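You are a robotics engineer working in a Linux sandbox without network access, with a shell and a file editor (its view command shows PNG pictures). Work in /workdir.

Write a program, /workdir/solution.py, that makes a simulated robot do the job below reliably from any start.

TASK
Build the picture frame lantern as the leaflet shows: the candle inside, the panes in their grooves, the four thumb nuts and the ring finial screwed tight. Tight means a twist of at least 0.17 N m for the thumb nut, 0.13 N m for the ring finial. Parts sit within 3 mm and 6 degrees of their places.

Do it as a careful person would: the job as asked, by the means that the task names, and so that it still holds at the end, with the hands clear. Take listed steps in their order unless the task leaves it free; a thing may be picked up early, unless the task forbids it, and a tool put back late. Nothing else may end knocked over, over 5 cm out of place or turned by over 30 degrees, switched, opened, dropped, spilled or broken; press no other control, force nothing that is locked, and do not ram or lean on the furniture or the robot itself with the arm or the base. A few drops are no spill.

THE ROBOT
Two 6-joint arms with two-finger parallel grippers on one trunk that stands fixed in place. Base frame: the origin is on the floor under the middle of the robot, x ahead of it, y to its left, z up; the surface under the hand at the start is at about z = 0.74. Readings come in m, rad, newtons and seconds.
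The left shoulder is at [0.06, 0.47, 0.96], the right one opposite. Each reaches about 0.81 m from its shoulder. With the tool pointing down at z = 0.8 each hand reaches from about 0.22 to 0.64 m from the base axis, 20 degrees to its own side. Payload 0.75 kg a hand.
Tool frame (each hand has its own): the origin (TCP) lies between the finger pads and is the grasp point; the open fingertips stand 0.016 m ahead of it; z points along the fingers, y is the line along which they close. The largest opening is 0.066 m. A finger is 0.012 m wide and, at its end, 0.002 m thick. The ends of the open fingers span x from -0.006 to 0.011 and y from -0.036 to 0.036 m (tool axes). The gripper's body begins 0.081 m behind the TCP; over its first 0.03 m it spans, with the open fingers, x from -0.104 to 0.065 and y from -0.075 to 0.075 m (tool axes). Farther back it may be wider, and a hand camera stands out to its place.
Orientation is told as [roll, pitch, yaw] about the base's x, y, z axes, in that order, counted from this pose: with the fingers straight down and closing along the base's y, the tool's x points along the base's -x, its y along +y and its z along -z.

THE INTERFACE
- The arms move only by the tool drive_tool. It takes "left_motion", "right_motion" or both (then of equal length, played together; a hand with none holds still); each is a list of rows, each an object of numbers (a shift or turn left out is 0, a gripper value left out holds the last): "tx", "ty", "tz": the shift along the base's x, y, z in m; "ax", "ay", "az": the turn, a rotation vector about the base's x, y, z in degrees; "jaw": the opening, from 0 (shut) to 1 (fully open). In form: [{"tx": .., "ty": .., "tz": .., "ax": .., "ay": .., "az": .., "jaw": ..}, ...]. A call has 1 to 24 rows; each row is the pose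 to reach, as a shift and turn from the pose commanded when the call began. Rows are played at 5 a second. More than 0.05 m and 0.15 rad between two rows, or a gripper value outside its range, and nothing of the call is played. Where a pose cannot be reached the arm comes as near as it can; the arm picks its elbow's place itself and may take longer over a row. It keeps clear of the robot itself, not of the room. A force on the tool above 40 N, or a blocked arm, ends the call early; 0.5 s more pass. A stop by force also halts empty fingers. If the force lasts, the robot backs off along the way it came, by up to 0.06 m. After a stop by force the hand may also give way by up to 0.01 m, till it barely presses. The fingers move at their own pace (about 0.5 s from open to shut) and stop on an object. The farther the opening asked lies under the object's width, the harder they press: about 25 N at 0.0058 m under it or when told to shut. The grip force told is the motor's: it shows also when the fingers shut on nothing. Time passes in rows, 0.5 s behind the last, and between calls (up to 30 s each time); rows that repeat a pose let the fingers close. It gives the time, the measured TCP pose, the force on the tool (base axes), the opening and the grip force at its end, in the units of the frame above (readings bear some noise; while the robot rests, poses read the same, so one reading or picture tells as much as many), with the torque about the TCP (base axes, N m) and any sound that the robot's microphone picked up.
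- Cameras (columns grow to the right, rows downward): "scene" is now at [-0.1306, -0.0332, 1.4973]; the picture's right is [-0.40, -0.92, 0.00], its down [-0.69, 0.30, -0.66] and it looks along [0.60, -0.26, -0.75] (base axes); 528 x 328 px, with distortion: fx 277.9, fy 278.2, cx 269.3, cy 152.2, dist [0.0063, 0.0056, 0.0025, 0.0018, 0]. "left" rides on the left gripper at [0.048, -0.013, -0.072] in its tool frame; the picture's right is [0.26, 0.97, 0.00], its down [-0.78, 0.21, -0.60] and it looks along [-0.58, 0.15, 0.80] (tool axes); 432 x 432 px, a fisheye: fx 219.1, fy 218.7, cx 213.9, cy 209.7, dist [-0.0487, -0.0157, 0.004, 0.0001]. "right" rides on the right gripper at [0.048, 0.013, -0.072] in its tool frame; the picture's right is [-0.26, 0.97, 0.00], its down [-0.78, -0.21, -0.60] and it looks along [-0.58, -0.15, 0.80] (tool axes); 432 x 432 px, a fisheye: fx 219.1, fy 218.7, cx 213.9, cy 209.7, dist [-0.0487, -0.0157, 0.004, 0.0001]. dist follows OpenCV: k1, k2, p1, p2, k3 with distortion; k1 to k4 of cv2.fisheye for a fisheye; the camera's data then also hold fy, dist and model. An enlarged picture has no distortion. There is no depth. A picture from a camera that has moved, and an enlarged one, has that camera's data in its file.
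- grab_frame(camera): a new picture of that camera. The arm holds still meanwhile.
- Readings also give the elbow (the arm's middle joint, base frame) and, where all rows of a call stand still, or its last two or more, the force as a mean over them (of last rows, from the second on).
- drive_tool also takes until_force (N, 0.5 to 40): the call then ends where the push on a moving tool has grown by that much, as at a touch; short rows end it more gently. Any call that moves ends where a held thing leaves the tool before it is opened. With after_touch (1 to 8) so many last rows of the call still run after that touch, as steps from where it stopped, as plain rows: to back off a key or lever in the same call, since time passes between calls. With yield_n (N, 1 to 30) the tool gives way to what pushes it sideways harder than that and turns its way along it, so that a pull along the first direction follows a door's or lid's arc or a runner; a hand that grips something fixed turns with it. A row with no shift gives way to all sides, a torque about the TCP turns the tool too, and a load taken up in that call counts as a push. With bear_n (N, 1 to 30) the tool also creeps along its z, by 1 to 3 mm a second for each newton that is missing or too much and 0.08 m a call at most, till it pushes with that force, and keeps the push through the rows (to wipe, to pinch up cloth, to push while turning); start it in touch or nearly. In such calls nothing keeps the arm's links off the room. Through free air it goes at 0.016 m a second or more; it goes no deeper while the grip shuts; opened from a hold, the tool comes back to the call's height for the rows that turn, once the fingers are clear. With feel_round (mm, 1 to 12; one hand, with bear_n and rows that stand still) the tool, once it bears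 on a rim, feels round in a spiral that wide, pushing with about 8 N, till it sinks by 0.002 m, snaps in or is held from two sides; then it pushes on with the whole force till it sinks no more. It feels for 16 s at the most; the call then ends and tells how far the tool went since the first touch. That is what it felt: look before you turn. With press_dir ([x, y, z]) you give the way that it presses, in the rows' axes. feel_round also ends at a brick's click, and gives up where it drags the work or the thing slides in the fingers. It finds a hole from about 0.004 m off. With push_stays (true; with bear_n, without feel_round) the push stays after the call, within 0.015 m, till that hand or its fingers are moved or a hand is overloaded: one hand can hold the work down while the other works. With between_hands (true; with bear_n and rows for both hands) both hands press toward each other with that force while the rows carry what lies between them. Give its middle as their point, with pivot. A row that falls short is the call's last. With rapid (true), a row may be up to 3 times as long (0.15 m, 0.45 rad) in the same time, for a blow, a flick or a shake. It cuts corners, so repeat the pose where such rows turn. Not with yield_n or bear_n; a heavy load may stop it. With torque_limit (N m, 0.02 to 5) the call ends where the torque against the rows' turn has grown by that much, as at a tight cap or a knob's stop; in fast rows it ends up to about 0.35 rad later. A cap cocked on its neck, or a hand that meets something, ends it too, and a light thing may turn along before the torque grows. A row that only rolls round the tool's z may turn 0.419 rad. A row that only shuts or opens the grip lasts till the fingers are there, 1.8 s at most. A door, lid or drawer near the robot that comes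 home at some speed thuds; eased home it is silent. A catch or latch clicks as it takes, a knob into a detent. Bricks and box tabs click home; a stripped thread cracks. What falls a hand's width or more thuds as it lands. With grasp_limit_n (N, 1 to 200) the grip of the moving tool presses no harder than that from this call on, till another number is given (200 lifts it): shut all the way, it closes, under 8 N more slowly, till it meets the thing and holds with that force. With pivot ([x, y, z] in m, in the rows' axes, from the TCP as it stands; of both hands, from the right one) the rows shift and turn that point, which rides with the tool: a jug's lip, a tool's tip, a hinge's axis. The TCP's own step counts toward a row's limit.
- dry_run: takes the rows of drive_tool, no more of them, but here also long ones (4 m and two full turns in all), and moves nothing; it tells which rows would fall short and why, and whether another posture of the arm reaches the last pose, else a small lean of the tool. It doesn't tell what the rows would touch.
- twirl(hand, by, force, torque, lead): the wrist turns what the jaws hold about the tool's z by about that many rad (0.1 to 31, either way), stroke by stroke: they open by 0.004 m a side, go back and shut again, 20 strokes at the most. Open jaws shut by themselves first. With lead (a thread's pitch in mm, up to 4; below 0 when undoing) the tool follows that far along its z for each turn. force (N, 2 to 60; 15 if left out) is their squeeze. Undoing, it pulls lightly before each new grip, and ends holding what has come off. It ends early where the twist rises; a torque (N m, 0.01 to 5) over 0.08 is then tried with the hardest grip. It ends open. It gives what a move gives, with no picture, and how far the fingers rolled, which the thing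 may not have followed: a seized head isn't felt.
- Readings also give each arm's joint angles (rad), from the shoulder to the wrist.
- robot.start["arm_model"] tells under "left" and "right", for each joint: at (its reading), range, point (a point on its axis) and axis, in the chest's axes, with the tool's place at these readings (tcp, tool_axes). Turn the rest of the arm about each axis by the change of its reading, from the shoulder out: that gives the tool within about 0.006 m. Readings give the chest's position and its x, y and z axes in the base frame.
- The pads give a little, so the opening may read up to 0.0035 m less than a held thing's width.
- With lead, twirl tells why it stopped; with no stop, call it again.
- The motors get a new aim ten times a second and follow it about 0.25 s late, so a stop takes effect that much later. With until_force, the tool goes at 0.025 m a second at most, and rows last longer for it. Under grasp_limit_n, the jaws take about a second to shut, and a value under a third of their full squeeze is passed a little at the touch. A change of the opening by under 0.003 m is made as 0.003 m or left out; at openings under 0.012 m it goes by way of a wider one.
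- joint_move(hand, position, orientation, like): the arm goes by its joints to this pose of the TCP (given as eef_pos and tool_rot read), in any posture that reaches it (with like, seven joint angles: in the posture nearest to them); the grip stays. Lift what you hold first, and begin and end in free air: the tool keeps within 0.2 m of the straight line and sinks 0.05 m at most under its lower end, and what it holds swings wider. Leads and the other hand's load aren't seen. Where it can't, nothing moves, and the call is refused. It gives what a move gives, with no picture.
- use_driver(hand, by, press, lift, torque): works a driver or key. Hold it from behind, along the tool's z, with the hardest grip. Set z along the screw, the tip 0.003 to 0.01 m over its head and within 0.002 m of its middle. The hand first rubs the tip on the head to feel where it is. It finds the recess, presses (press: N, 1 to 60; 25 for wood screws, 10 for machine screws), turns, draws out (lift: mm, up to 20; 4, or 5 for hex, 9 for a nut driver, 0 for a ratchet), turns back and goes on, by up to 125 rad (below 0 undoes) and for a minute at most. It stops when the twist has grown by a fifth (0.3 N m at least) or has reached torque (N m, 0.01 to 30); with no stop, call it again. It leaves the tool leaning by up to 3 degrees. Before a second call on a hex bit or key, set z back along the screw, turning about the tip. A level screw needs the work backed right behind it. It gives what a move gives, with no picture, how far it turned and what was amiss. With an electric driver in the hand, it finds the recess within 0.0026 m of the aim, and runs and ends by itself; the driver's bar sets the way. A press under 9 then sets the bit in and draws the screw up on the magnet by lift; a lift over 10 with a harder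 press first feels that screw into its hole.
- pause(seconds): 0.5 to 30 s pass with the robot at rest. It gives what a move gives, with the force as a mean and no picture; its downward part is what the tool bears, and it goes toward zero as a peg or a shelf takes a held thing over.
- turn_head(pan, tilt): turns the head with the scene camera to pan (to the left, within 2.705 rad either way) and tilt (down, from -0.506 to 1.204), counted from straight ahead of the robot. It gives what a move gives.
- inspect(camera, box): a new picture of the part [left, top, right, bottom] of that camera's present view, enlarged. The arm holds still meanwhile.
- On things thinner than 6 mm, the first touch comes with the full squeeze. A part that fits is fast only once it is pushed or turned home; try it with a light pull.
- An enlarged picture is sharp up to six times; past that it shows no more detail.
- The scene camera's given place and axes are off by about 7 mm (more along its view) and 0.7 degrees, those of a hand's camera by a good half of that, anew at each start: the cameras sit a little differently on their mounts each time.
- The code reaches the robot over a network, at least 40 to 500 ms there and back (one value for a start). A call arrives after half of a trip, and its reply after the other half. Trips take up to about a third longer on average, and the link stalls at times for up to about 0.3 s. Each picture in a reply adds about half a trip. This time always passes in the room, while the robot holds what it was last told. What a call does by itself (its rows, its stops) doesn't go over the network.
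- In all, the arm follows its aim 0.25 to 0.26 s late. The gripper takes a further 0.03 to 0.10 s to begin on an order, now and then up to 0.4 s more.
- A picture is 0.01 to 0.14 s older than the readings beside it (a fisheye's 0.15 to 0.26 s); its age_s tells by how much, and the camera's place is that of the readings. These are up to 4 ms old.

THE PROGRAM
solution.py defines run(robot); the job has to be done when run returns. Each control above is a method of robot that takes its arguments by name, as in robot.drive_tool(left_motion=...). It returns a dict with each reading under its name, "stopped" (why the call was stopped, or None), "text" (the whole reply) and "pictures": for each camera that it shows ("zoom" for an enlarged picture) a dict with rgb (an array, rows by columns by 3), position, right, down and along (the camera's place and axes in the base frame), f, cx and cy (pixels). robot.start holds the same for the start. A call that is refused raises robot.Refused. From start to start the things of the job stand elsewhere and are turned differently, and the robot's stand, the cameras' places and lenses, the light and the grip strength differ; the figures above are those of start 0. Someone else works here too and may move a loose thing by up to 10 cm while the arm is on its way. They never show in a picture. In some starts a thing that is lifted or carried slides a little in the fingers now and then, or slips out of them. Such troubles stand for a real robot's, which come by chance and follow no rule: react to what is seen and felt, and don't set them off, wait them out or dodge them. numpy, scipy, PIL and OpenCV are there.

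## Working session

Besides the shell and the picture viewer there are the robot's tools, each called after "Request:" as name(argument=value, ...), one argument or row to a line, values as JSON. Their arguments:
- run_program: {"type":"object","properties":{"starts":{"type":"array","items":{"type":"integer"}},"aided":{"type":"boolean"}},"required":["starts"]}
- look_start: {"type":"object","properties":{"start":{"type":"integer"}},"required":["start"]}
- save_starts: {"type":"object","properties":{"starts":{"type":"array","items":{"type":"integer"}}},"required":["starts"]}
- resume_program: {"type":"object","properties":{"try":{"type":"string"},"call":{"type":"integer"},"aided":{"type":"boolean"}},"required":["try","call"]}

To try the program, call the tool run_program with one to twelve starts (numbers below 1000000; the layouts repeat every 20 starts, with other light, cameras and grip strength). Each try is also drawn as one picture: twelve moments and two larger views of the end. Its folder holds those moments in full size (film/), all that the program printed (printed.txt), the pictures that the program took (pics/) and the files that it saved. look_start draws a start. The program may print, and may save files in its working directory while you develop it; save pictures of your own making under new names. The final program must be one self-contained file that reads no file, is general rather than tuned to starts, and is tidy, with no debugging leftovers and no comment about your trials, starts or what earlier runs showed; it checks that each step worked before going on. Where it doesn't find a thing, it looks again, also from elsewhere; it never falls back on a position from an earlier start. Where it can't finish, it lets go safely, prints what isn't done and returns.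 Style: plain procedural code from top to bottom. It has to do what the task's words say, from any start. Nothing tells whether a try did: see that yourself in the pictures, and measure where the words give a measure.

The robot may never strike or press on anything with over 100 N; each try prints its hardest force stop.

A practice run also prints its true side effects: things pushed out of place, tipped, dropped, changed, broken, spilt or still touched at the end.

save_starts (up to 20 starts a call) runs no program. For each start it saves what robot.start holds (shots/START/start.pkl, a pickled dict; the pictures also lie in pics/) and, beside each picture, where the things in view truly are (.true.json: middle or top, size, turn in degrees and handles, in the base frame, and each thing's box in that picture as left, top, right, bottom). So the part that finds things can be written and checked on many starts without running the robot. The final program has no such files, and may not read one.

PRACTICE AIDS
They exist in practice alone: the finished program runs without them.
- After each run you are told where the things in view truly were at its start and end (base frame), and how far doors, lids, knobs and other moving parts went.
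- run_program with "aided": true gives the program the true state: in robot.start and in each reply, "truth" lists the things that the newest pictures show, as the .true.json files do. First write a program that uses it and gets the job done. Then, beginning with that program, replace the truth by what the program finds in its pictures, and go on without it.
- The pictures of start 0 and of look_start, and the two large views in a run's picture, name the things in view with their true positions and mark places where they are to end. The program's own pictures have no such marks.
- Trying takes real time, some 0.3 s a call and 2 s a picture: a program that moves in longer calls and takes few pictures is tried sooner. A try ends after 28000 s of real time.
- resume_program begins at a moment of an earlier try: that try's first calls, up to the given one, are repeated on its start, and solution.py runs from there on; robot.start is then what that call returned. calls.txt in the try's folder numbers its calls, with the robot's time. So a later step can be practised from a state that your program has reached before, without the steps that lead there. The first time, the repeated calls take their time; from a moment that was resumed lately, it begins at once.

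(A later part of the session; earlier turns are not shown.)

```bash
cd /workdir; cat src/40_looks.py
```

```text
# ---------------------------------------------------------------- the scene camera

TABLE = 0.74


def box_around(view, points, least=0):
    """The part of a picture that holds the points, at least so many pixels wide."""
    pixels, size = project(view, points), np.array(view.rgb.shape[1::-1])
    half = np.maximum((np.ptp(pixels, axis=0) / size).max() * size, least * size / size[0]) / 2
    half = np.minimum(half, size / 2 - 2)
    middle = np.clip((pixels.min(0) + pixels.max(0)) / 2, half + 1, size - half - 1)
    return [int(value) for value in np.r_[middle - half, middle + half]]


def enlarge(camera, box):
    return make_view(command("inspect", camera=camera, box=box)["pictures"]["zoom"])


def mat_corners(view, height, spacing):
    """The corners of the largest blue patch on the table, or None."""
    x, y = np.meshgrid(np.arange(0.1, 0.9, spacing), np.arange(-0.9, 0.9, spacing))
    points = np.stack([x, y, np.full(x.shape, height)], -1)
    pixels = project(view, points)
    blue = is_blue(pick_pixels(cv2.GaussianBlur(view.rgb, (0, 0), 1.0), pixels)) & in_picture(view, pixels)
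    patches = ndimage.label(ndimage.binary_opening(ndimage.binary_closing(blue, iterations=2), iterations=2))[0]
    sizes = np.bincount(patches.ravel())[1:]
    if sizes.max(initial=0) * spacing ** 2 < 0.03:
        return None
    corners = cv2.boxPoints(cv2.minAreaRect(points[patches == sizes.argmax() + 1][:, :2].astype(np.float32)))
    return np.c_[corners, np.full(4, height)]


def panorama():
    """One sharp scene picture of the mat and what stands on it, put together from enlarged ones."""
    size, zoom = np.array(S.scene.rgb.shape[1::-1]), 1100 / S.scene.focal[0]
    rim = S.mat + 0.02 * unit(S.mat - S.mat.mean(0))
    spots = np.linspace(np.linspace(rim[0], rim[1], 30), np.linspace(rim[3], rim[2], 30), 30).reshape(-1, 3)
    pixels = np.clip(project(S.scene, np.r_[spots, spots + 0.15 * Z]), 4, size - 5)
    low, high, middle = pixels.min(0), pixels.max(0), pixels.mean(0)
    view = SimpleNamespace(**{**vars(S.scene), "focal": S.scene.focal * zoom, "centre": (S.scene.centre - low) * zoom})
    view.rgb = np.zeros((*((high - low) * zoom).astype(int)[::-1], 3), np.float32)
    half = size / zoom / 2
    cells = ((pixels - low) / (high - low + 1e-6) * np.ceil((high - low) / half / 2)).astype(int) @ [1, 100]
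    groups = [pixels[cells == cell] for cell in np.unique(cells)]
    for group in sorted(groups, key=lambda group: norm(group.mean(0) - middle)):
        at = np.clip(middle, group.max(0) - half, group.min(0) + half)
        tile = enlarge("scene", [int(value) for value in np.r_[at - half - 3, at + half + 4]])
        scale = view.focal / tile.focal
        warp = np.c_[np.diag(scale), view.centre - scale * tile.centre]
        rgb, cover = (cv2.warpAffine(image, warp, view.rgb.shape[1::-1], flags=cv2.INTER_CUBIC)
                      for image in (tile.rgb, np.pad(np.ones(np.array(tile.rgb.shape[:2]) - 4), 2)))
        both, fresh = (cover > 0.5) & (view.rgb[..., 2] > 0), (cover > 0.5) & (view.rgb[..., 2] == 0)
        gain = np.median(view.rgb[both] / rgb[both].clip(1), 0) if both.any() else 1
        view.rgb[fresh] = (gain * rgb[fresh]).clip(1)
    return view


def find_mat():
    """Turns the head to the mat and sets up the world frame on its grid; gives a picture of it."""
    for pan in (0.0, -0.6, 0.6):
        command("turn_head", pan=pan, tilt=0.95)
        S.scene = make_view(command("grab_frame", camera="scene")["pictures"]["scene"])
        S.mat = mat_corners(S.scene, TABLE, 4 * MM)
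        if S.mat is None:
            continue
        way = S.mat.mean(0) + 0.05 * Z - S.scene.pose[:3, 3]
        command("turn_head", pan=float(np.arctan2(way[1], way[0])), tilt=float(np.arctan2(-way[2], norm(way[:2]))))
        S.scene = make_view(command("grab_frame", camera="scene")["pictures"]["scene"])
        view = panorama()
        if level_on_grid(view):
            return view
    raise Trouble("the mat is not in sight")


def level_on_grid(view):
    sight, planes = grid_points(view, 1.0)
    lines = np.cross(planes @ view.pose[:3, :3].T, Z)
    S.grid = shift(z=TABLE) @ spin(np.angle(np.exp(4j * np.arctan2(lines[:, 1], lines[:, 0])).sum()) / 4)
    seen = fit_grid(sight, planes, view.focal[0], view.told, True)
    if seen is None:
        return False
    centre = S.mat.mean(0)
    told = view.told @ inverse(seen.pose)
    level = shift(*apply(told, centre)) @ spin(heading(told)) @ shift(*-centre)
    S.grid, S.scene.pose = level @ S.grid, level @ seen.pose
    view.pose = S.scene.pose
    S.mat = mat_corners(view, S.grid[2, 3], 2 * MM)
    return S.mat is not None


# ---------------------------------------------------------------- finding parts

def silhouette(view, form, pose):
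    mask = np.zeros(view.rgb.shape[:2], np.uint8)
    for hull in form.hulls:
        cv2.fillConvexPoly(mask, cv2.convexHull(project(view, apply(pose, hull)).round().astype(np.int32)), 1)
    return mask > 0


def colour_masks(view):
    """Where dark, brass and pale parts may be."""
    rgb = view.plain
    blue = is_blue(rgb)
    mat = np.median(rgb[blue], 0)
    dark = rgb.max(-1) < 0.5 * mat[2]
    brass = rgb[..., 2] / mat[2] < 0.6 * rgb[..., 1] / mat[1]
    return {"dark": dark & ~brass, "brass": brass, "pale": ~blue & ~ndimage.binary_erosion(dark, iterations=3)}


def edge_maps(view):
    """For eight directions, how surely an edge runs across it close to each pixel."""
    gx, gy = edge_slopes(view)
    angles = np.arange(8) * np.pi / 8
    sizes = [norm(gx * np.float32(np.cos(angle)) + gy * np.float32(np.sin(angle))) for angle in angles]
    contrast = (np.array(sizes) - np.roll(sizes, 4, 0)).clip(0) / (view.plain.mean(-1) + 40)
    return ndimage.gaussian_filter(contrast ** 2 / (contrast ** 2 + 0.04 ** 2), (0, 0.7, 0.7))


def nearest_pixels(view, points):
    pixels = project(view, points).round().astype(int)
    return pixels[..., 1].clip(0, view.rgb.shape[0] - 1), pixels[..., 0].clip(0, view.rgb.shape[1] - 1)


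def edge_spots(view, points, tangents):
    """Where edge samples lie in the edge maps."""
    along = project(view, points + MM * tangents) - project(view, points)
    direction = np.round(np.arctan2(along[..., 0], -along[..., 1]) * 8 / np.pi).astype(int) % 8
    return direction, *nearest_pixels(view, points)


def edge_score(view, maps, form, pose, shifts):
    """How well a shape's edges meet the picture's, for each of some small shifts."""
    seen, points, _ = visible_edges(view, form, pose, [])
    if len(points) < 12:
        return np.zeros(len(shifts))
    seen, points = seen[::len(points) // 100 + 1], points[::len(points) // 100 + 1]
    direction = edge_spots(view, points, form.edges[seen, 3:6] @ pose[:3, :3].T)[0]
    return maps[(direction, *nearest_pixels(view, points + shifts[:, None]))].mean(1)


def candidates(view, maps, coloured, part_kind, rest, spots):
    """Likely poses of a part that lies as in rest, as pairs of score and pose."""
    form, found = part_kind.racked, []
    period = part_kind.period if tilt(rest) < 0.1 else 2 * np.pi
    inner = np.random.default_rng(0).permutation(form.inner)[:32]
    allowed, fill = ndimage.binary_dilation(coloured, iterations=2), ndimage.gaussian_filter(coloured * 1.0, 0.8)
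    for yaw in np.arange(0, period + 1e-6, 3.5 * MM / form.radius):
        pose, places, misses = spin(yaw) @ rest, spots, np.zeros(len(spots), int)
        for number, point in enumerate(apply(pose, inner[:14])):
            misses = misses + ~allowed[nearest_pixels(view, places + point)]
            places, misses = places[misses <= number // 5], misses[misses <= number // 5]
        cells = np.floor(places[:, 0] / 0.1) * 100 + np.floor(places[:, 1] / 0.1)
        for cell in np.unique(cells):
            group = places[cells == cell]
            scores = edge_score(view, maps, form, shift(*group.mean(0)) @ pose, group - group.mean(0))
            scores *= fill[nearest_pixels(view, group[:, None] + apply(pose, inner))].mean(1)
            scores *= silhouette(view, form, shift(*group.mean(0)) @ pose).sum() ** 0.5
            for apart in (4 * MM, 15 * MM, 0):
                best = group[scores.argmax()]
                found.append((scores.max(), shift(*best) @ pose))
                scores = scores * (norm(group - best) > apart)
    return found


def search(view, part_kind, rests, parts):
    """Looks for parts of a kind all over the mat, apart from some known parts; gives the best fit or None."""
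    if not hasattr(view, "maps"):
        view.maps, view.masks = edge_maps(view), colour_masks(view)
    taken = np.zeros(view.rgb.shape[:2], bool)
    for part in parts:
        taken |= silhouette(view, part.kind.form, part.pose)
    coloured = view.masks[part_kind.colour] | taken
    maps = view.maps * ~ndimage.binary_dilation(taken, iterations=1)
    low, high = S.mat.min(0), S.mat.max(0)
    x, y = np.meshgrid(np.arange(low[0], high[0], 2 * MM), np.arange(low[1], high[1], 2 * MM))
    spots = np.c_[x.ravel(), y.ravel(), np.full(x.size, S.grid[2, 3])]
    found = [pair for rest in rests for pair in candidates(view, maps, coloured, part_kind, rest, spots)]
    guesses = []
    for _, pose in sorted(found, key=lambda pair: -pair[0]):
        if len(guesses) < 7 and all(norm(gap(pose, other)[:3]) > 4 * MM for other in guesses):
            guesses.append(pose)
    others = [(part.kind.form, part.pose, 1.5 * MM) for part in parts]
    fits = [fit_shape([(view, others)], part_kind.racked, pose, spread(2.5, 0.3, 0.6, 3)) for pose in guesses]
    for fit in fits:
        own = silhouette(view, part_kind.racked, fit.pose)
        fit.share *= np.sqrt((coloured & own & ~taken).sum() / max((own & ~taken).sum(), 0.7 * own.sum(), 1))
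        fit.area = own.sum()
    return max((fit for fit in fits if fit.share > 0.3), key=lambda fit: fit.share * fit.area ** 0.5, default=None)


def new_part(part_kind, pose, **state):
    S.parts.append(SimpleNamespace(**{"kind": part_kind, "pose": pose, "built": part_kind is BASE, "lost": False,
                                      "heights": [pose[2, 3]], **state}))


def known(*apart):
    """The parts whose places are known, apart from some."""
    return [part for part in S.parts if not part.lost and all(part is not other for other in apart)]


def find_rack(view, part):
    """Looks for the rack that a part comes on."""
    rack, others = part.kind.rack, [(other.kind.form, other.pose, 0.5 * MM) for other in known()]
    floor = shift(z=S.grid[2, 3] - part.pose[2, 3]) @ upright(part.pose)
    if rack is PEG:
        return new_part(PEG, floor)
    yaws = np.arange(0, rack.period - 1e-6, 15 * DEG if rack is CROSS else part.kind.period)
    fit = max((fit_shape([(view, others)], rack.form, floor @ spin(yaw), spread(3, 0.2, 0.2, 4)) for yaw in yaws),
              key=lambda fit: fit.share)
    note("rack", rack.name, fit.share, gap(fit.pose, floor) * 1000)
    if fit.share > 0.3:
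        new_part(rack, upright(fit.pose))


def survey(view):
    """Finds the parts of the kit and their racks. A part that is not found counts as lost."""
    S.parts = []
    for part_kind in KINDS:
        heights = np.unique([0, part_kind.raised])
        for _ in range(part_kind.count):
            fit = search(view, part_kind, [shift(z=part_kind.raised)], known())
            if fit is None:
                new_part(part_kind, shift(*S.mat.mean(0)), lost=True)
            else:
                note("found", part_kind.name, fit.share, fit.pose[:3, 3] * 1000, heading(fit.pose) / DEG)
                new_part(part_kind, fit.pose, heights=S.grid[2, 3] + heights)
    for part in known():
        if part.kind.rack is not None:
            find_rack(view, part)


# ---------------------------------------------------------------- the hand cameras

GRID_BOX = [110, 25, 320, 235]


def hand_shapes(tool, opening, margin):
    fingers = [tool @ spin(angle) @ shift(y=opening / 2) for angle in (0, np.pi)]
    return [(FINGER, pose, margin) for pose in fingers] + [(PALM, tool, margin)]


def in_the_way(parts, own=None):
    """What may hide some parts from the scene camera, or from the camera of the arm own."""
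    others = [(other.kind.form, other.pose, 0.5 * MM) for other in known(*parts)]
    for arm in S.arms:
        shapes = hand_shapes(tool_pose(arm), arm.opening, 1.0 * MM if arm is own else 3 * MM)
        others += shapes[:2] if arm is own else shapes
    return others


def hand_view(arm, box):
    view = enlarge(arm.name, box)
    view.pose = tool_pose(arm) @ camera_mount(arm)
    return view


def close_up(arm, points):
    """An enlarged picture of the points, from the arm's camera or, with no arm, from the scene camera."""
    if arm is None:
        view = enlarge("scene", box_around(S.scene, points, 88))
        view.pose = S.scene.pose
        return view
    arm.lens.pose = tool_pose(arm) @ camera_mount(arm)
    ahead = unit(points - arm.lens.pose[:3, 3]) @ arm.lens.pose[:3, 2] > 0.62
    return hand_view(arm, box_around(arm.lens, points[ahead], 72) if ahead.any() else GRID_BOX)


def read_grid(view, rough=False):
    points = grid_points(view)
    return fit_grid(*points, view.focal[0], view.pose, rough) or fit_grid(*points, view.focal[0], view.pose, True)


def look(arm):
    """Corrects the joint readings by a picture of the grid; gives the picture."""
    view = hand_view(arm, GRID_BOX)
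    seen = read_grid(view)
    if seen is not None:
        camera, slope, _ = camera_slopes(arm, arm.joints)
        weighted = slope.T @ seen.certainty
        total = weighted @ slope + np.eye(6) / (3 * ENCODER_NOISE) ** 2
        correction = np.linalg.solve(total, weighted @ gap(seen.pose, camera))
        note("look", correction * 1000, len(seen.miss), seen.miss.std() * 1000)
        if abs(correction).max() < 0.02:
            arm.correction = correction
            view.pose = tool_pose(arm) @ camera_mount(arm)
            view.seen = seen
    return view


def learn_from(arm, seen):
    arm.sightings.append((arm.joints.copy(), seen))
    calibrate(arm)
    arm.correction = np.zeros(6)
    for axis in (0, 1):
        lines, misses = seen.line[seen.axis == axis], seen.miss[seen.axis == axis]
        S.misprint[axis] += 0.4 * np.bincount(lines, misses, 200) / (np.bincount(lines, minlength=200) + 60)


def grid_cell(view):
    """The grid repeats: this gives the shift of the camera, by whole cells, at which the parts fit its picture."""
    cells = np.array([[x, y, 0] for x in range(-2, 3) for y in range(-2, 3)]) @ S.grid[:3, :3].T * GRID
    near = np.array([[x, y, 0] for x in (-1, 0, 1) for y in (-1, 0, 1)]) * 0.7 * MM
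    maps, votes = edge_maps(view), np.zeros(len(cells))
    for part in known():
        scores = edge_score(view, maps, part.kind.form, part.pose, (near - cells[:, None]).reshape(-1, 3))
        votes += scores.reshape(len(cells), -1).max(1) ** 2
    second, first = np.sort(votes)[-2:]
    note("cell", cells[votes.argmax()], first, second)
    return cells[votes.argmax()] if first > 1.3 * second else None


def park(arm):
    """Takes the hand to its own side, out of the scene camera's view of the mat."""
    move(arm, [reach(arm, shift(0.32, arm.pivots[0][1], 1.05) @ FINGERS_DOWN)])


def calibrate_arm(arm):
    """Looks at the mat from many poses."""
    middle, side = S.mat.mean(0), np.sign(arm.pivots[0][1])
    across = np.clip(side * np.array([0.08, 0.2, 0.32]), S.mat[:, 1].min() + 0.1, S.mat[:, 1].max() - 0.1)
    stops = [(1, 0, 0, 0), (0, 60, -20, -20), (2, 130, 25, -10), (1, 90, 0, 25), (0, 20, -10, -30), (2, -40, -25, 15),
             (1, -120, 25, -15), (0, -80, -25, -5), (2, -10, 5, -30), (1, 30, 20, 10), (0, -30, -15, -15)]
    for place, yaw, roll, pitch in stops:
        lean = frame(turn(np.array([-side * roll, pitch, 0]) * DEG) @ turn(yaw * DEG * Z))
        joints = reach(arm, shift(middle[0], across[place], middle[2]) @ lean @ shift(z=0.25) @ FINGERS_DOWN)
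        if joints is None:
            continue
        move(arm, [joints])
        view = hand_view(arm, GRID_BOX)
        seen = read_grid(view, True)
        if seen is None:
            continue
        view.pose = seen.pose
        cell = grid_cell(view)
        if cell is not None:
            seen.pose = shift(*cell) @ seen.pose
            note("cal", gap(seen.pose, camera_slopes(arm, arm.joints)[0]) * 1000, len(seen.miss))
            learn_from(arm, seen)
    note("calibration", arm.name, arm.calibration * 1000)
    if len(arm.sightings) < 5:
        raise Trouble(f"the {arm.name} camera does not make out the mat")
```

```bash
cd /workdir; cat src/60_hand.py src/70_job.py
```

```text
# ---------------------------------------------------------------- moving a hand

HOVER = 3.5 * MM  # the gap at which a part is lined up over its place
DROP = 10 * MM  # the length of a short descent
LIGHT_GRIP, HARDEST_GRIP = 6, 200
RUN_UP = np.array([5, 8, 8, -10, 8, 10]) * 1e-3


def way_up(arm, tool):
    """The tool poses from tool up to where the hand and what it holds pass over everything."""
    low = apply(tool, 0.016 * Z)[2]
    if arm.held is not None:
        low = min(low, lowest(arm.held.kind.form, tool @ inverse(arm.grip)))
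    return column(arm, tool, clear_height(arm.held) - low)


def joint_path(arm, poses, joints):
    path = []
    for pose in poses:
        joints = solve_joints(arm, pose, joints)
        if joints is None:
            raise Trouble("a pose is out of reach")
        path.append(joints)
    return path


def rise(arm):
    poses = way_up(arm, tool_pose(arm))
    if poses[-1][2, 3] - poses[0][2, 3] > 4 * MM:
        move(arm, joint_path(arm, poses[1:], arm.joints))


def travel(arm, goal, jaw=None):
    """Goes up, over everything, and down to goal."""
    rise(arm)
    joints = reach(arm, goal)
    if joints is None:
        raise Trouble("a pose is out of reach")
    move(arm, joint_path(arm, way_up(arm, goal), joints)[::-1], jaw)


def withdraw(arm):
    rise(arm)
    park(arm)


def swoop(arm, goal, height):
    """Comes down on goal from a height above it, and gives the side from which each joint arrived.

    Small steps make the joints stick and jump. A brisk descent, with a run-up also for the joints that
    it hardly turns, lands in the same place each time.
    """
    poses = column(arm, goal, height, 5.5 * MM, 0.02 * (arm.held is None))
    path = np.array(joint_path(arm, poses[::-1], arm.joints))
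    total = path[-1] - path[0]
    ways = np.where(abs(total) < 0.25 * abs(RUN_UP) * height / DROP, np.sign(RUN_UP), np.sign(total))
    run_up = ways * np.maximum(abs(RUN_UP) - ways * total * min(DROP / height, 1), 0)
    path[:2] -= np.outer([1, 0.5], run_up)
    back = path[0] - arm.joints
    top = np.where(abs(back) < 1e-3, arm.aim, aim_for(arm, path[0], np.sign(back)))
    count = int(max(norm(gap(tool_pose(arm, top), tool_pose(arm, arm.aim)) / [0.015, 0.015, 0.015, 0.1, 0.1, 0.1]), 1))
    aims = [*np.linspace(arm.aim, top, count + 1)[1:], top, *(aim_for(arm, joints, ways) for joints in path)]
    for first in range(0, len(aims), 23):
        if not drive(arm, aims[first:first + 23] + aims[first:first + 23][-1:]):
            raise Trouble(f"the {arm.name} arm was stopped on its way")
    return ways


def settle(arm, goal, tip, within, level, height=DROP):
    """Comes down on goal until a point in the tool's frame lands there, within so much sideways and level in height."""
    for attempt in range(4):
        learn_sag(arm, swoop(arm, goal, DROP if attempt else height))
        miss, ease = gap(goal @ shift(*tip), tool_pose(arm) @ shift(*tip)), 1 + attempt / 4
        note("settle", attempt, miss * 1000, arm.sag * 1000)
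        if norm(miss[:2]) < within * ease and abs(miss[2]) < level * ease and norm(miss[3:]) < 0.02 * ease:
            return


def set_jaw(arm, opening, **options):
    drive(arm, [arm.aim] * 3, opening, **options)


def unload(arm):
    """Lets the arm stop pushing on what it touches."""
    drive(arm, [aim_for(arm, arm.joints)])


# ---------------------------------------------------------------- measuring parts

def sights(arm, parts, scene=True):
    """Close pictures of parts, from the arm's camera and the scene camera, with what hides them."""
    points = np.concatenate([apply(part.pose, part.kind.form.corners) for part in parts])
    points = np.r_[points + 5 * MM, points - 5 * MM]
    views = [(close_up(arm, points), in_the_way(parts, arm))]
    return views + [(close_up(None, points), in_the_way(parts))] if scene else views


def refit(part, views, doubt, about=None):
    doubt = doubt * [1, 1, 1, 1, 1, 1 if part.kind.period else 1e-3]
    fit = fit_shape(views, part.kind.form, part.pose, doubt, about)
    note("fit", part.kind.name, fit.shares, gap(fit.pose, part.pose) * 1000)
    shot(part.kind.name, views, part.kind.form, fit.pose)
    return fit


def check_hold(arm):
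    """Makes sure that the hand still holds its part."""
    if not -4.5 * MM < arm.opening - arm.width < 2.5 * MM or arm.opening < 0.7 * MM:
        lose_hold(arm)


def fit_in_hand(views, form, pose, pads):
    """Fits a held shape, which may have slid down between the pads and swung about them."""
    fit = fit_shape(views, form, pose, np.r_[0.4 * MM, 0.2 * MM, 0.3 * MM, np.array([0.4, 0.8, 0.4]) * DEG], pads)
    doubt, down = np.r_[2.5 * MM, 0.4 * MM, 3.3 * MM, np.array([1, 4, 1]) * DEG], unit(pads[2, :3] * [-1, 0, -1])
    slides = [pads @ shift(*down * slide * MM) @ spin(swing * DEG, Y) @ inverse(pads)
              for slide in np.arange(0, min(25, 1500 * form.radius), 8) for swing in (0, -10, 10)]
    slid = max((fit_shape(views, form, slide @ pose, doubt, pads) for slide in slides),
               key=lambda slid: slid.share * min(slid.count / max(fit.count, 30), 1))
    return slid if slid.share * min(slid.count / max(fit.count, 30), 1) > fit.share + 0.04 and fit.count else fit


def measure_grip(arm):
    """Measures how the part sits in the hand."""
    check_hold(arm)
    look(arm)
    part, tool = arm.held, tool_pose(arm)
    for _ in range(3):
        before = part.pose = tool @ inverse(arm.grip)
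        views = sights(arm, [part])
        fit = fit_in_hand(views, part.kind.form, before, tool @ shift(z=BITE))
        note("in hand", part.kind.name, fit.shares, fit.count, gap(fit.pose, before) * 1000)
        shot(part.kind.name, views, part.kind.form, fit.pose)
        if fit.count > 30 and fit.share < 0.25:
            raise Trouble(f"the {part.kind.name} sits askew in the hand")
        part.pose, arm.grip = fit.pose, inverse(fit.pose) @ tool
        if norm(gap(fit.pose, before)[:3]) < 4 * MM:
            return


# ---------------------------------------------------------------- taking and putting

def is_level(part):
    return tilt(part.pose) < 2.5 * DEG


def locate(arm, part):
    """Measures a loose part from close by. From afar, a part that stands higher looks like one that stands farther."""
    views, fits, guess, level = sights(arm, [part]), [], part.pose, is_level(part)
    sight = part.pose[:3, 3] - S.scene.pose[:3, 3]
    doubt = spread(2.5, 1.0 if len(part.heights) > 1 else 0.3, 0.6, 3) if level else spread(1.5, 1.5, 1.5, 1.5)
    doubt[3] = 2.5 * DEG if part.kind is PANE else doubt[3]
    for height in part.heights if level else [guess[2, 3]]:
        part.pose = shift(*sight * (height - guess[2, 3]) / sight[2]) @ guess
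        fits.append(refit(part, views, doubt, part.pose))
    fit = max(fits, key=lambda fit: fit.shares[0])
    if fit.shares[0] < 0.25 or fit.shares.max() < 0.35:
        part.lost = True
        raise Trouble(f"the {part.kind.name} is not where it was")
    part.pose = upright(fit.pose) if level else fit.pose


def swing_up(arm, lying):
    """Lifts the edge of a scooped pane about its far edge, until the pane is in line with the fingers."""
    tool, part = tool_pose(arm), arm.held
    pads, swing = apply(tool, BITE * Z), gap(part.pose, lying)[3:]
    corners = apply(lying, part.kind.bulk.corners)
    hinge = corners[np.argsort(norm(corners - pads))[-4:]].mean(0)
    poses = [shift(*(turn(swing * share) - np.eye(3)) @ (pads - hinge)) @ tool for share in (0.25, 0.5, 0.75, 1)]
    move(arm, joint_path(arm, poses, arm.joints), pace=0.4)
    set_jaw(arm, 0, grasp_limit_n=HARDEST_GRIP)


def pick(arm, part, way):
    form, pads = part.kind.form, BITE * Z
    part.pose = upright(way.source) if is_level(part) else way.source
    above = max(highest(form, part.pose) - apply(part.pose @ way.tool, pads)[2], 0) + 0.02
    travel(arm, column(arm, part.pose @ way.tool, above, slanting=0.02)[-1], way.opening)
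    view = look(arm)
    if view.seen is not None:
        learn_from(arm, view.seen)
    locate(arm, part)
    goal, standing, level = part.pose @ way.tool, part.pose, is_level(part)
    top = column(arm, goal, above, slanting=0.02)[-1]
    if norm(gap(top @ shift(*pads), tool_pose(arm) @ shift(*pads))[:3]) > 3 * MM:
        move(arm, straight(arm, top))
    settle(arm, goal, pads, MM, np.clip(0.12 * (apply(goal, pads)[2] - lowest(form, standing)), 0.9 * MM, 2 * MM), above)
    set_jaw(arm, 0, grasp_limit_n=LIGHT_GRIP if way.scoop else HARDEST_GRIP)
    arm.held, arm.grip, arm.width = part, way.grip, way.place.width
    part.pose = tool_pose(arm) @ inverse(arm.grip)
    note("closed", part.kind.name, arm.opening * 1000, arm.squeeze)
    if way.scoop:
        swing_up(arm, standing)
    check_hold(arm)
    if level:
        look(arm)
        part.pose = standing
        part.pose = refit(part, sights(arm, [part], False), spread(1, 0.15, 0.6, 2)).pose
        arm.grip = inverse(part.pose) @ tool_pose(arm)
        note("grip", gap(inverse(arm.grip), inverse(way.grip)) * 1000)
    rise(arm)
    check_hold(arm)


def height_over(arm, target):
    return (tool_pose(arm) @ inverse(arm.grip))[2, 3] - target[2, 3]


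def wiggle(arm, radius):
    """Circles a little while the held part leans lightly on a rim, so that it finds its way in."""
    pose, angles = shift(z=-5 * MM) @ tool_pose(arm), np.arange(20) * np.pi / 4
    poses = [spin(angle)[:3, 0] * radius * (0.5 + 0.033 * angle) for angle in angles] + [np.zeros(3)] * 2
    aims = [solve_joints(arm, shift(*aside) @ pose, arm.joints) for aside in poses]
    drive(arm, [aim_for(arm, joints) for joints in [arm.joints, *aims] if joints is not None])
    note("wiggle", radius * 1000, arm.force)


def lower(arm, target):
    """Lowers the held part into its place and presses on it; tells whether the hand got there."""
    wiggled = False
    while height_over(arm, target) > 1.2 * MM:
        height = height_over(arm, target)
        goal = max(height - 0.035, 0.01) if height > 0.018 else -3 * MM
        follow(arm, straight(arm, shift(z=goal) @ target @ arm.grip), pace=0.4)
        note("lower", goal * 1000, gap(tool_pose(arm) @ inverse(arm.grip), target) * 1000, arm.force)
        check_hold(arm)
        if height_over(arm, target) > (goal + 6 * MM if goal > 0 else 1.2 * MM):
            if wiggled:
                return False
            wiggle(arm, 4 * MM)
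            wiggled = True
    return True


def let_go(arm):
    unload(arm)
    arm.held = None
    set_jaw(arm, np.clip(arm.width + SPARE, min(arm.opening, OPEN), OPEN))


# ---------------------------------------------------------------- the lantern

def place(part_kind, x, y, z, entry, within, yaw=0, on=BASE, twist=0):
    """A part's place on the base or the roof. It starts to enter at the height entry, and has to be lined up within."""
    return SimpleNamespace(kind=part_kind, on=on, pose=shift(x * MM, y * MM, z * MM) @ spin(yaw * DEG), part=None,
                           support=None, entry=(entry - z) * MM, within=within * MM, twist=twist)


LEAFLET = [
    place(CUP, 0, 0, 12, 18, 0.5),
    place(RING, 0, 0, 18, 38, 0.9),
    place(CANDLE, 0, 0, 16, 38, 0.8),
    *[place(POST, x, y, 12, 145, 0.8) for x, y in RODS[[2, 1, 3, 0]]],
    *[place(PANE, x, y, 18, 128, 0.4, 90 if x else 0) for x, y in ((50, 0), (0, 50), (0, -50), (-50, 0))],
    place(CROWN, 0, 0, 128, 145, 0.6),
    *[place(NUT, x, y, 136, 145, 0.5, twist=0.17) for x, y in RODS[[2, 1, 3, 0]]],
    place(ROOF, 0, 0, 129, 136, 0.5),
    place(HOOD, 0, 0, 49, 70, 0.7, on=ROOF),
    place(FINIAL, 0, 0, 61, 70, 0.5, on=ROOF, twist=0.13),
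]


def the(part_kind):
    return next(part for part in S.parts if part.kind is part_kind)


def built():
    return [part for part in S.parts if part.built]


def carry_along(parts, pose):
    """Notes that the first of the parts is at pose, and the others have gone with it."""
    change = pose @ inverse(parts[0].pose)
    for part in parts:
        part.pose = change @ part.pose


def measure_seat(arm, support):
    """Measures anew where the lantern stands, or the roof on it, or a holder."""
    moved = built() if support.kind is BASE else [support] + [part for part in built() if part.kind is HOOD]
    parts = [part for part in moved if part.kind in (support.kind, POST, CROWN)]
    views, form, before = sights(arm, parts), joined(parts), support.pose
    doubt = spread(1.5, 0.5, 0.3, 1.5) if support.kind is ROOF else spread(1.5, 0.05, 0.02, 1.5)
    fit = fit_shape(views, form, before, doubt)
    if fit.share < 0.5:
        fit = max(fit, fit_shape(views, form, before, doubt * [4, 4, 1, 1, 1, 3]), key=lambda fit: fit.share)
    note("seat", fit.shares, gap(fit.pose, before) * 1000)
    shot("seat", views, form, fit.pose)
    if fit.share < 0.35:
        raise Trouble(f"the {support.kind.name} is not where it was")
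    carry_along(moved, fit.pose)


def shortfall(arm):
    """The shift of the lantern that brings its farthest rod into easy reach."""
    wrists = apply(the(BASE).pose, np.insert(RODS * MM, 2, 0.375, 1)) - apply(stand(arm), arm.pivots[1])
    wrist = wrists[norm(wrists).argmax()]
    return -unit(wrist * [1, 1, 0]) * max(norm(wrist[:2]) - np.sqrt(0.581 ** 2 - wrist[2] ** 2), 0)


def rod_hold(goal):
    """The arm and the grip on a leading rod's top with which the lantern can be drawn to goal."""
    base, ways = the(BASE), []
    for arm, at, yaw, lean in product(S.arms, RODS * MM, np.arange(0, 360, 45) * DEG, np.array([0, 20, 35]) * DEG):
        grip = shift(*at, 143 * MM) @ spin(yaw) @ spin(lean, Y) @ shift(z=BITE) @ FINGERS_DOWN
        leading = unit(base.pose[:3, :2] @ at) @ unit(goal[:3, 3] - base.pose[:3, 3])
        ways.append((max(strain(arm, pose @ grip, 0.02) for pose in (base.pose, goal)) - 15 * leading, arm, grip))
    cost, arm, grip = min(ways, key=lambda way: way[0])
    if cost == np.inf:
        raise Trouble("the base is out of reach")
    return arm, grip


def draw_lantern_near():
    """Draws the lantern over the mat, if the building arm could not reach all its nuts."""
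    base, needed = the(BASE), shortfall(S.builder)
    goals = [shift(*turn(angle * Z) @ needed / np.cos(angle)) @ base.pose for angle in np.array([0, 25, -25, 45, -45]) * DEG]
    others = [part for part in known() if not part.built]
    goals = [goal for goal in goals if not collides([(BASE.form, shift(z=6 * MM) @ goal, 5 * MM)], others)]
    if norm(needed) < 8 * MM or not goals or the(CROWN).built:
        return
    goal = goals[0]
    arm, grip = rod_hold(goal)
    travel(arm, shift(z=0.02) @ base.pose @ grip, 0.03)
    look(arm)
    measure_seat(arm, base)
    settle(arm, base.pose @ grip, BITE * Z, 1.2 * MM, 1.2 * MM, 0.02)
    set_jaw(arm, 0, grasp_limit_n=HARDEST_GRIP)
    grip = inverse(base.pose) @ tool_pose(arm)
    note("slide", arm.name, needed * 1000, grip[:3, 3] * 1000, arm.opening * 1000)
    follow(arm, straight(arm, shift(z=7 * MM) @ base.pose @ grip), pace=0.3)
    follow(arm, straight(arm, shift(z=7 * MM) @ goal @ grip), pace=0.25)
    note("slid", gap(tool_pose(arm), goal @ grip) * 1000, arm.force, arm.opening * 1000)
    follow(arm, straight(arm, shift(z=(goal @ grip)[2, 3] - tool_pose(arm)[2, 3]) @ tool_pose(arm)), pace=0.3)
    unload(arm)
    arrived = upright(tool_pose(arm) @ inverse(grip))
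    carry_along(built(), shift(z=base.pose[2, 3] - arrived[2, 3]) @ arrived)
    set_jaw(arm, 0.03)
    rise(arm)
    measure_seat(arm, base)
    if arm is not S.builder:
        park(arm)


# ---------------------------------------------------------------- putting a part in

def enter(arm, step, target, rehearse):
    """Lines the held part up and dips it into the mouth of its place; tells whether it went in."""
    if rehearse:
        foot = inverse(arm.grip) @ inverse(target) @ shift(*apply(target, arm.held.kind.form.middle)[:2], lowest(arm.held.kind.form, target))
        settle(arm, shift(z=step.entry + HOVER) @ target @ arm.grip, foot[:3, 3], 2 * step.within, 2 * MM)
    goal = step.entry - 4.5 * MM if step.twist else step.entry - 6 * MM if step.entry > 0.01 else -2 * MM
    swoop(arm, shift(z=goal) @ target @ arm.grip, step.entry + HOVER + DROP - goal)
    note("dip", gap(tool_pose(arm) @ inverse(arm.grip), shift(z=step.entry) @ target) * 1000, arm.force)
    return height_over(arm, target) < step.entry - (1.5 * MM if step.twist else 3 * MM)


def insert(arm, step, target):
    """Brings the held part into its place, or onto the start of its thread; gives that place as last measured."""
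    part, chance, offset = arm.held, np.random.default_rng(0), inverse(step.support.pose) @ target
    travel(arm, column(arm, target @ arm.grip, step.entry + 0.025)[-1])
    for attempt in range(6):
        measure_grip(arm)
        measure_seat(arm, step.support)
        target = step.support.pose @ offset
        aside = shift(*chance.normal(size=2) * min(attempt, 2) * 0.35 * MM)
        if enter(arm, step, aside @ target, True) or enter(arm, step, inverse(aside) @ target, False):
            if step.twist:
                return target
            if lower(arm, target):
                measure_grip(arm)
                note("PLACED", part.kind.name, gap(part.pose, target) * 1000)
                if height_over(arm, target) < 1.5 * MM:
                    return target
        clear = column(arm, tool_pose(arm), step.entry + 8 * MM - height_over(arm, target))
        move(arm, joint_path(arm, clear[1:], arm.joints), pace=0.6)
    raise Trouble(f"the {part.kind.name} does not go in")


# ---------------------------------------------------------------- screwing

ROLL = np.eye(6)[5]
WOUND, UNWOUND = 2.9, -2.6  # how far the wrist is rolled either way


def roll(arm, angle, rate=0.4, **options):
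    """Rolls the wrist by angle, at rate a row; tells whether it got all the way."""
    count = int(np.ceil(abs(angle) / rate))
    done = drive(arm, [arm.aim + ROLL * angle * (number + 1) / count for number in range(count)], **options)
    note("roll", round(angle, 2), done, arm.joints[5], arm.torque, arm.force, arm.opening * 1000, arm.squeeze)
    return done


def loosen_hand(arm, target):
    """Opens the hand round the screwed part, rolls the wrist back and measures the part; gives its height."""
    part, period, arm.held = arm.held, arm.held.kind.period, None
    drive(arm, [np.r_[arm.anchor[:5], arm.joints[5]]] * 3, 2 * part.kind.form.half[0] + 0.014)
    back = (arm.joints[5] - UNWOUND) // period * period if period else arm.joints[5] - UNWOUND
    if back > 0.1:
        roll(arm, -back)
        arm.drags.append(-arm.torque[2])
    part.pose = upright(part.pose)
    views = sights(arm, [part], False)
    fit = refit(part, views, spread(1.5, 1.5, 0.3, 12))
    fit = fit if fit.share > 0.45 else refit(part, views, spread(4, 2, 0.3, 25))
    if fit.share < 0.3:
        raise Trouble(f"the {part.kind.name} is off its thread")
    part.pose = upright(fit.pose)
    note("HEIGHT", gap(part.pose, target) * 1000)
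    return part.pose[2, 3] - target[2, 3]


def take_anew(arm, part, target, squeeze, press=0.0):
    """Grips the screwed part again. The hand leans toward its place, so that the lantern does not wander."""
    yaw = heading(tool_pose(arm) @ FINGERS_DOWN)
    yaw += wrap(heading(part.pose) - yaw, part.kind.period) if part.kind.period else 0
    goal = shift(*apply(part.pose, part.kind.holds[0].pose[:3, 3])) @ spin(yaw) @ shift(z=BITE + MM) @ FINGERS_DOWN
    miss = gap(goal, tool_pose(arm))
    if norm(miss[:2]) > 1.2 * MM or abs(miss[2]) > 2 * MM or norm(miss[3:5]) > 0.05:
        settle(arm, goal, BITE * Z, 1.0 * MM, 2 * MM)
    homeward = np.clip(gap(target, part.pose)[:2] / 2, -MM, MM)
    arm.anchor = aim_for(arm, joint_path(arm, [shift(*homeward, -MM - press) @ goal], arm.joints)[0])
    drive(arm, [arm.anchor] * 3, 0, grasp_limit_n=squeeze)
    arm.held, arm.grip, arm.width = part, inverse(part.pose) @ tool_pose(arm), part.kind.holds[0].width


def tighten(arm, wanted):
    """Turns on in small steps until the twist is well over wanted or the fingers slip; gives the twist reached."""
    twists, drag, slipped = [0, 0], np.median(arm.drags), 0
    most_slip = 0.45 if arm.held.kind is FINIAL else 1.0
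    while arm.joints[5] < WOUND - 0.2 and twists[-2] < 1.4 * wanted and slipped < most_slip:
        angle = 0.08 if twists[-1] > 0.08 else min(most_slip / 2, WOUND - arm.joints[5])
        slipped += angle if twists[-1] > 0.08 else 0
        roll(arm, angle, most_slip / 8)
        twists = sorted(twists + [arm.torque[2] - drag])
    note("TWIST", drag, np.array(twists[-6:]), slipped)
    return twists[-2]


def screw(arm, step, target):
    """Runs the held part down its thread with a light grip, then tightens it."""
    part, heights, twist = arm.held, [step.entry] * 3, 0
    arm.anchor = aim_for(arm, joint_path(arm, [shift(z=-3 * MM) @ tool_pose(arm)], arm.joints)[0])
    drive(arm, [arm.anchor] * 3, 0, grasp_limit_n=LIGHT_GRIP)
    if leaning(tool_pose(arm)) < 3 * DEG and height_over(arm, target) > 3 * MM:
        roll(arm, WOUND - arm.joints[5], torque_limit=0.2)
    for _ in range(30):
        heights.append(loosen_hand(arm, target))
        if twist > 1.1 * step.twist and heights[-1] < 1.8 * MM:
            return
        stalled = heights[-1] > heights[-3] - 0.3 * MM
        if heights[-1] > 2.5 * MM and heights[-1] > heights[-4] - 0.4 * MM:
            raise Trouble(f"the {part.kind.name} does not run down its thread")
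        if min(heights[-2:]) < 1.5 * MM or twist > 0.08 or stalled and heights[-1] < 2.5 * MM:
            take_anew(arm, part, target, HARDEST_GRIP)
            twist = tighten(arm, step.twist)
        else:
            take_anew(arm, part, target, LIGHT_GRIP, 2 * MM * stalled)
            roll(arm, WOUND - arm.joints[5], torque_limit=0.2)
    raise Trouble(f"the {part.kind.name} does not get tight")
```

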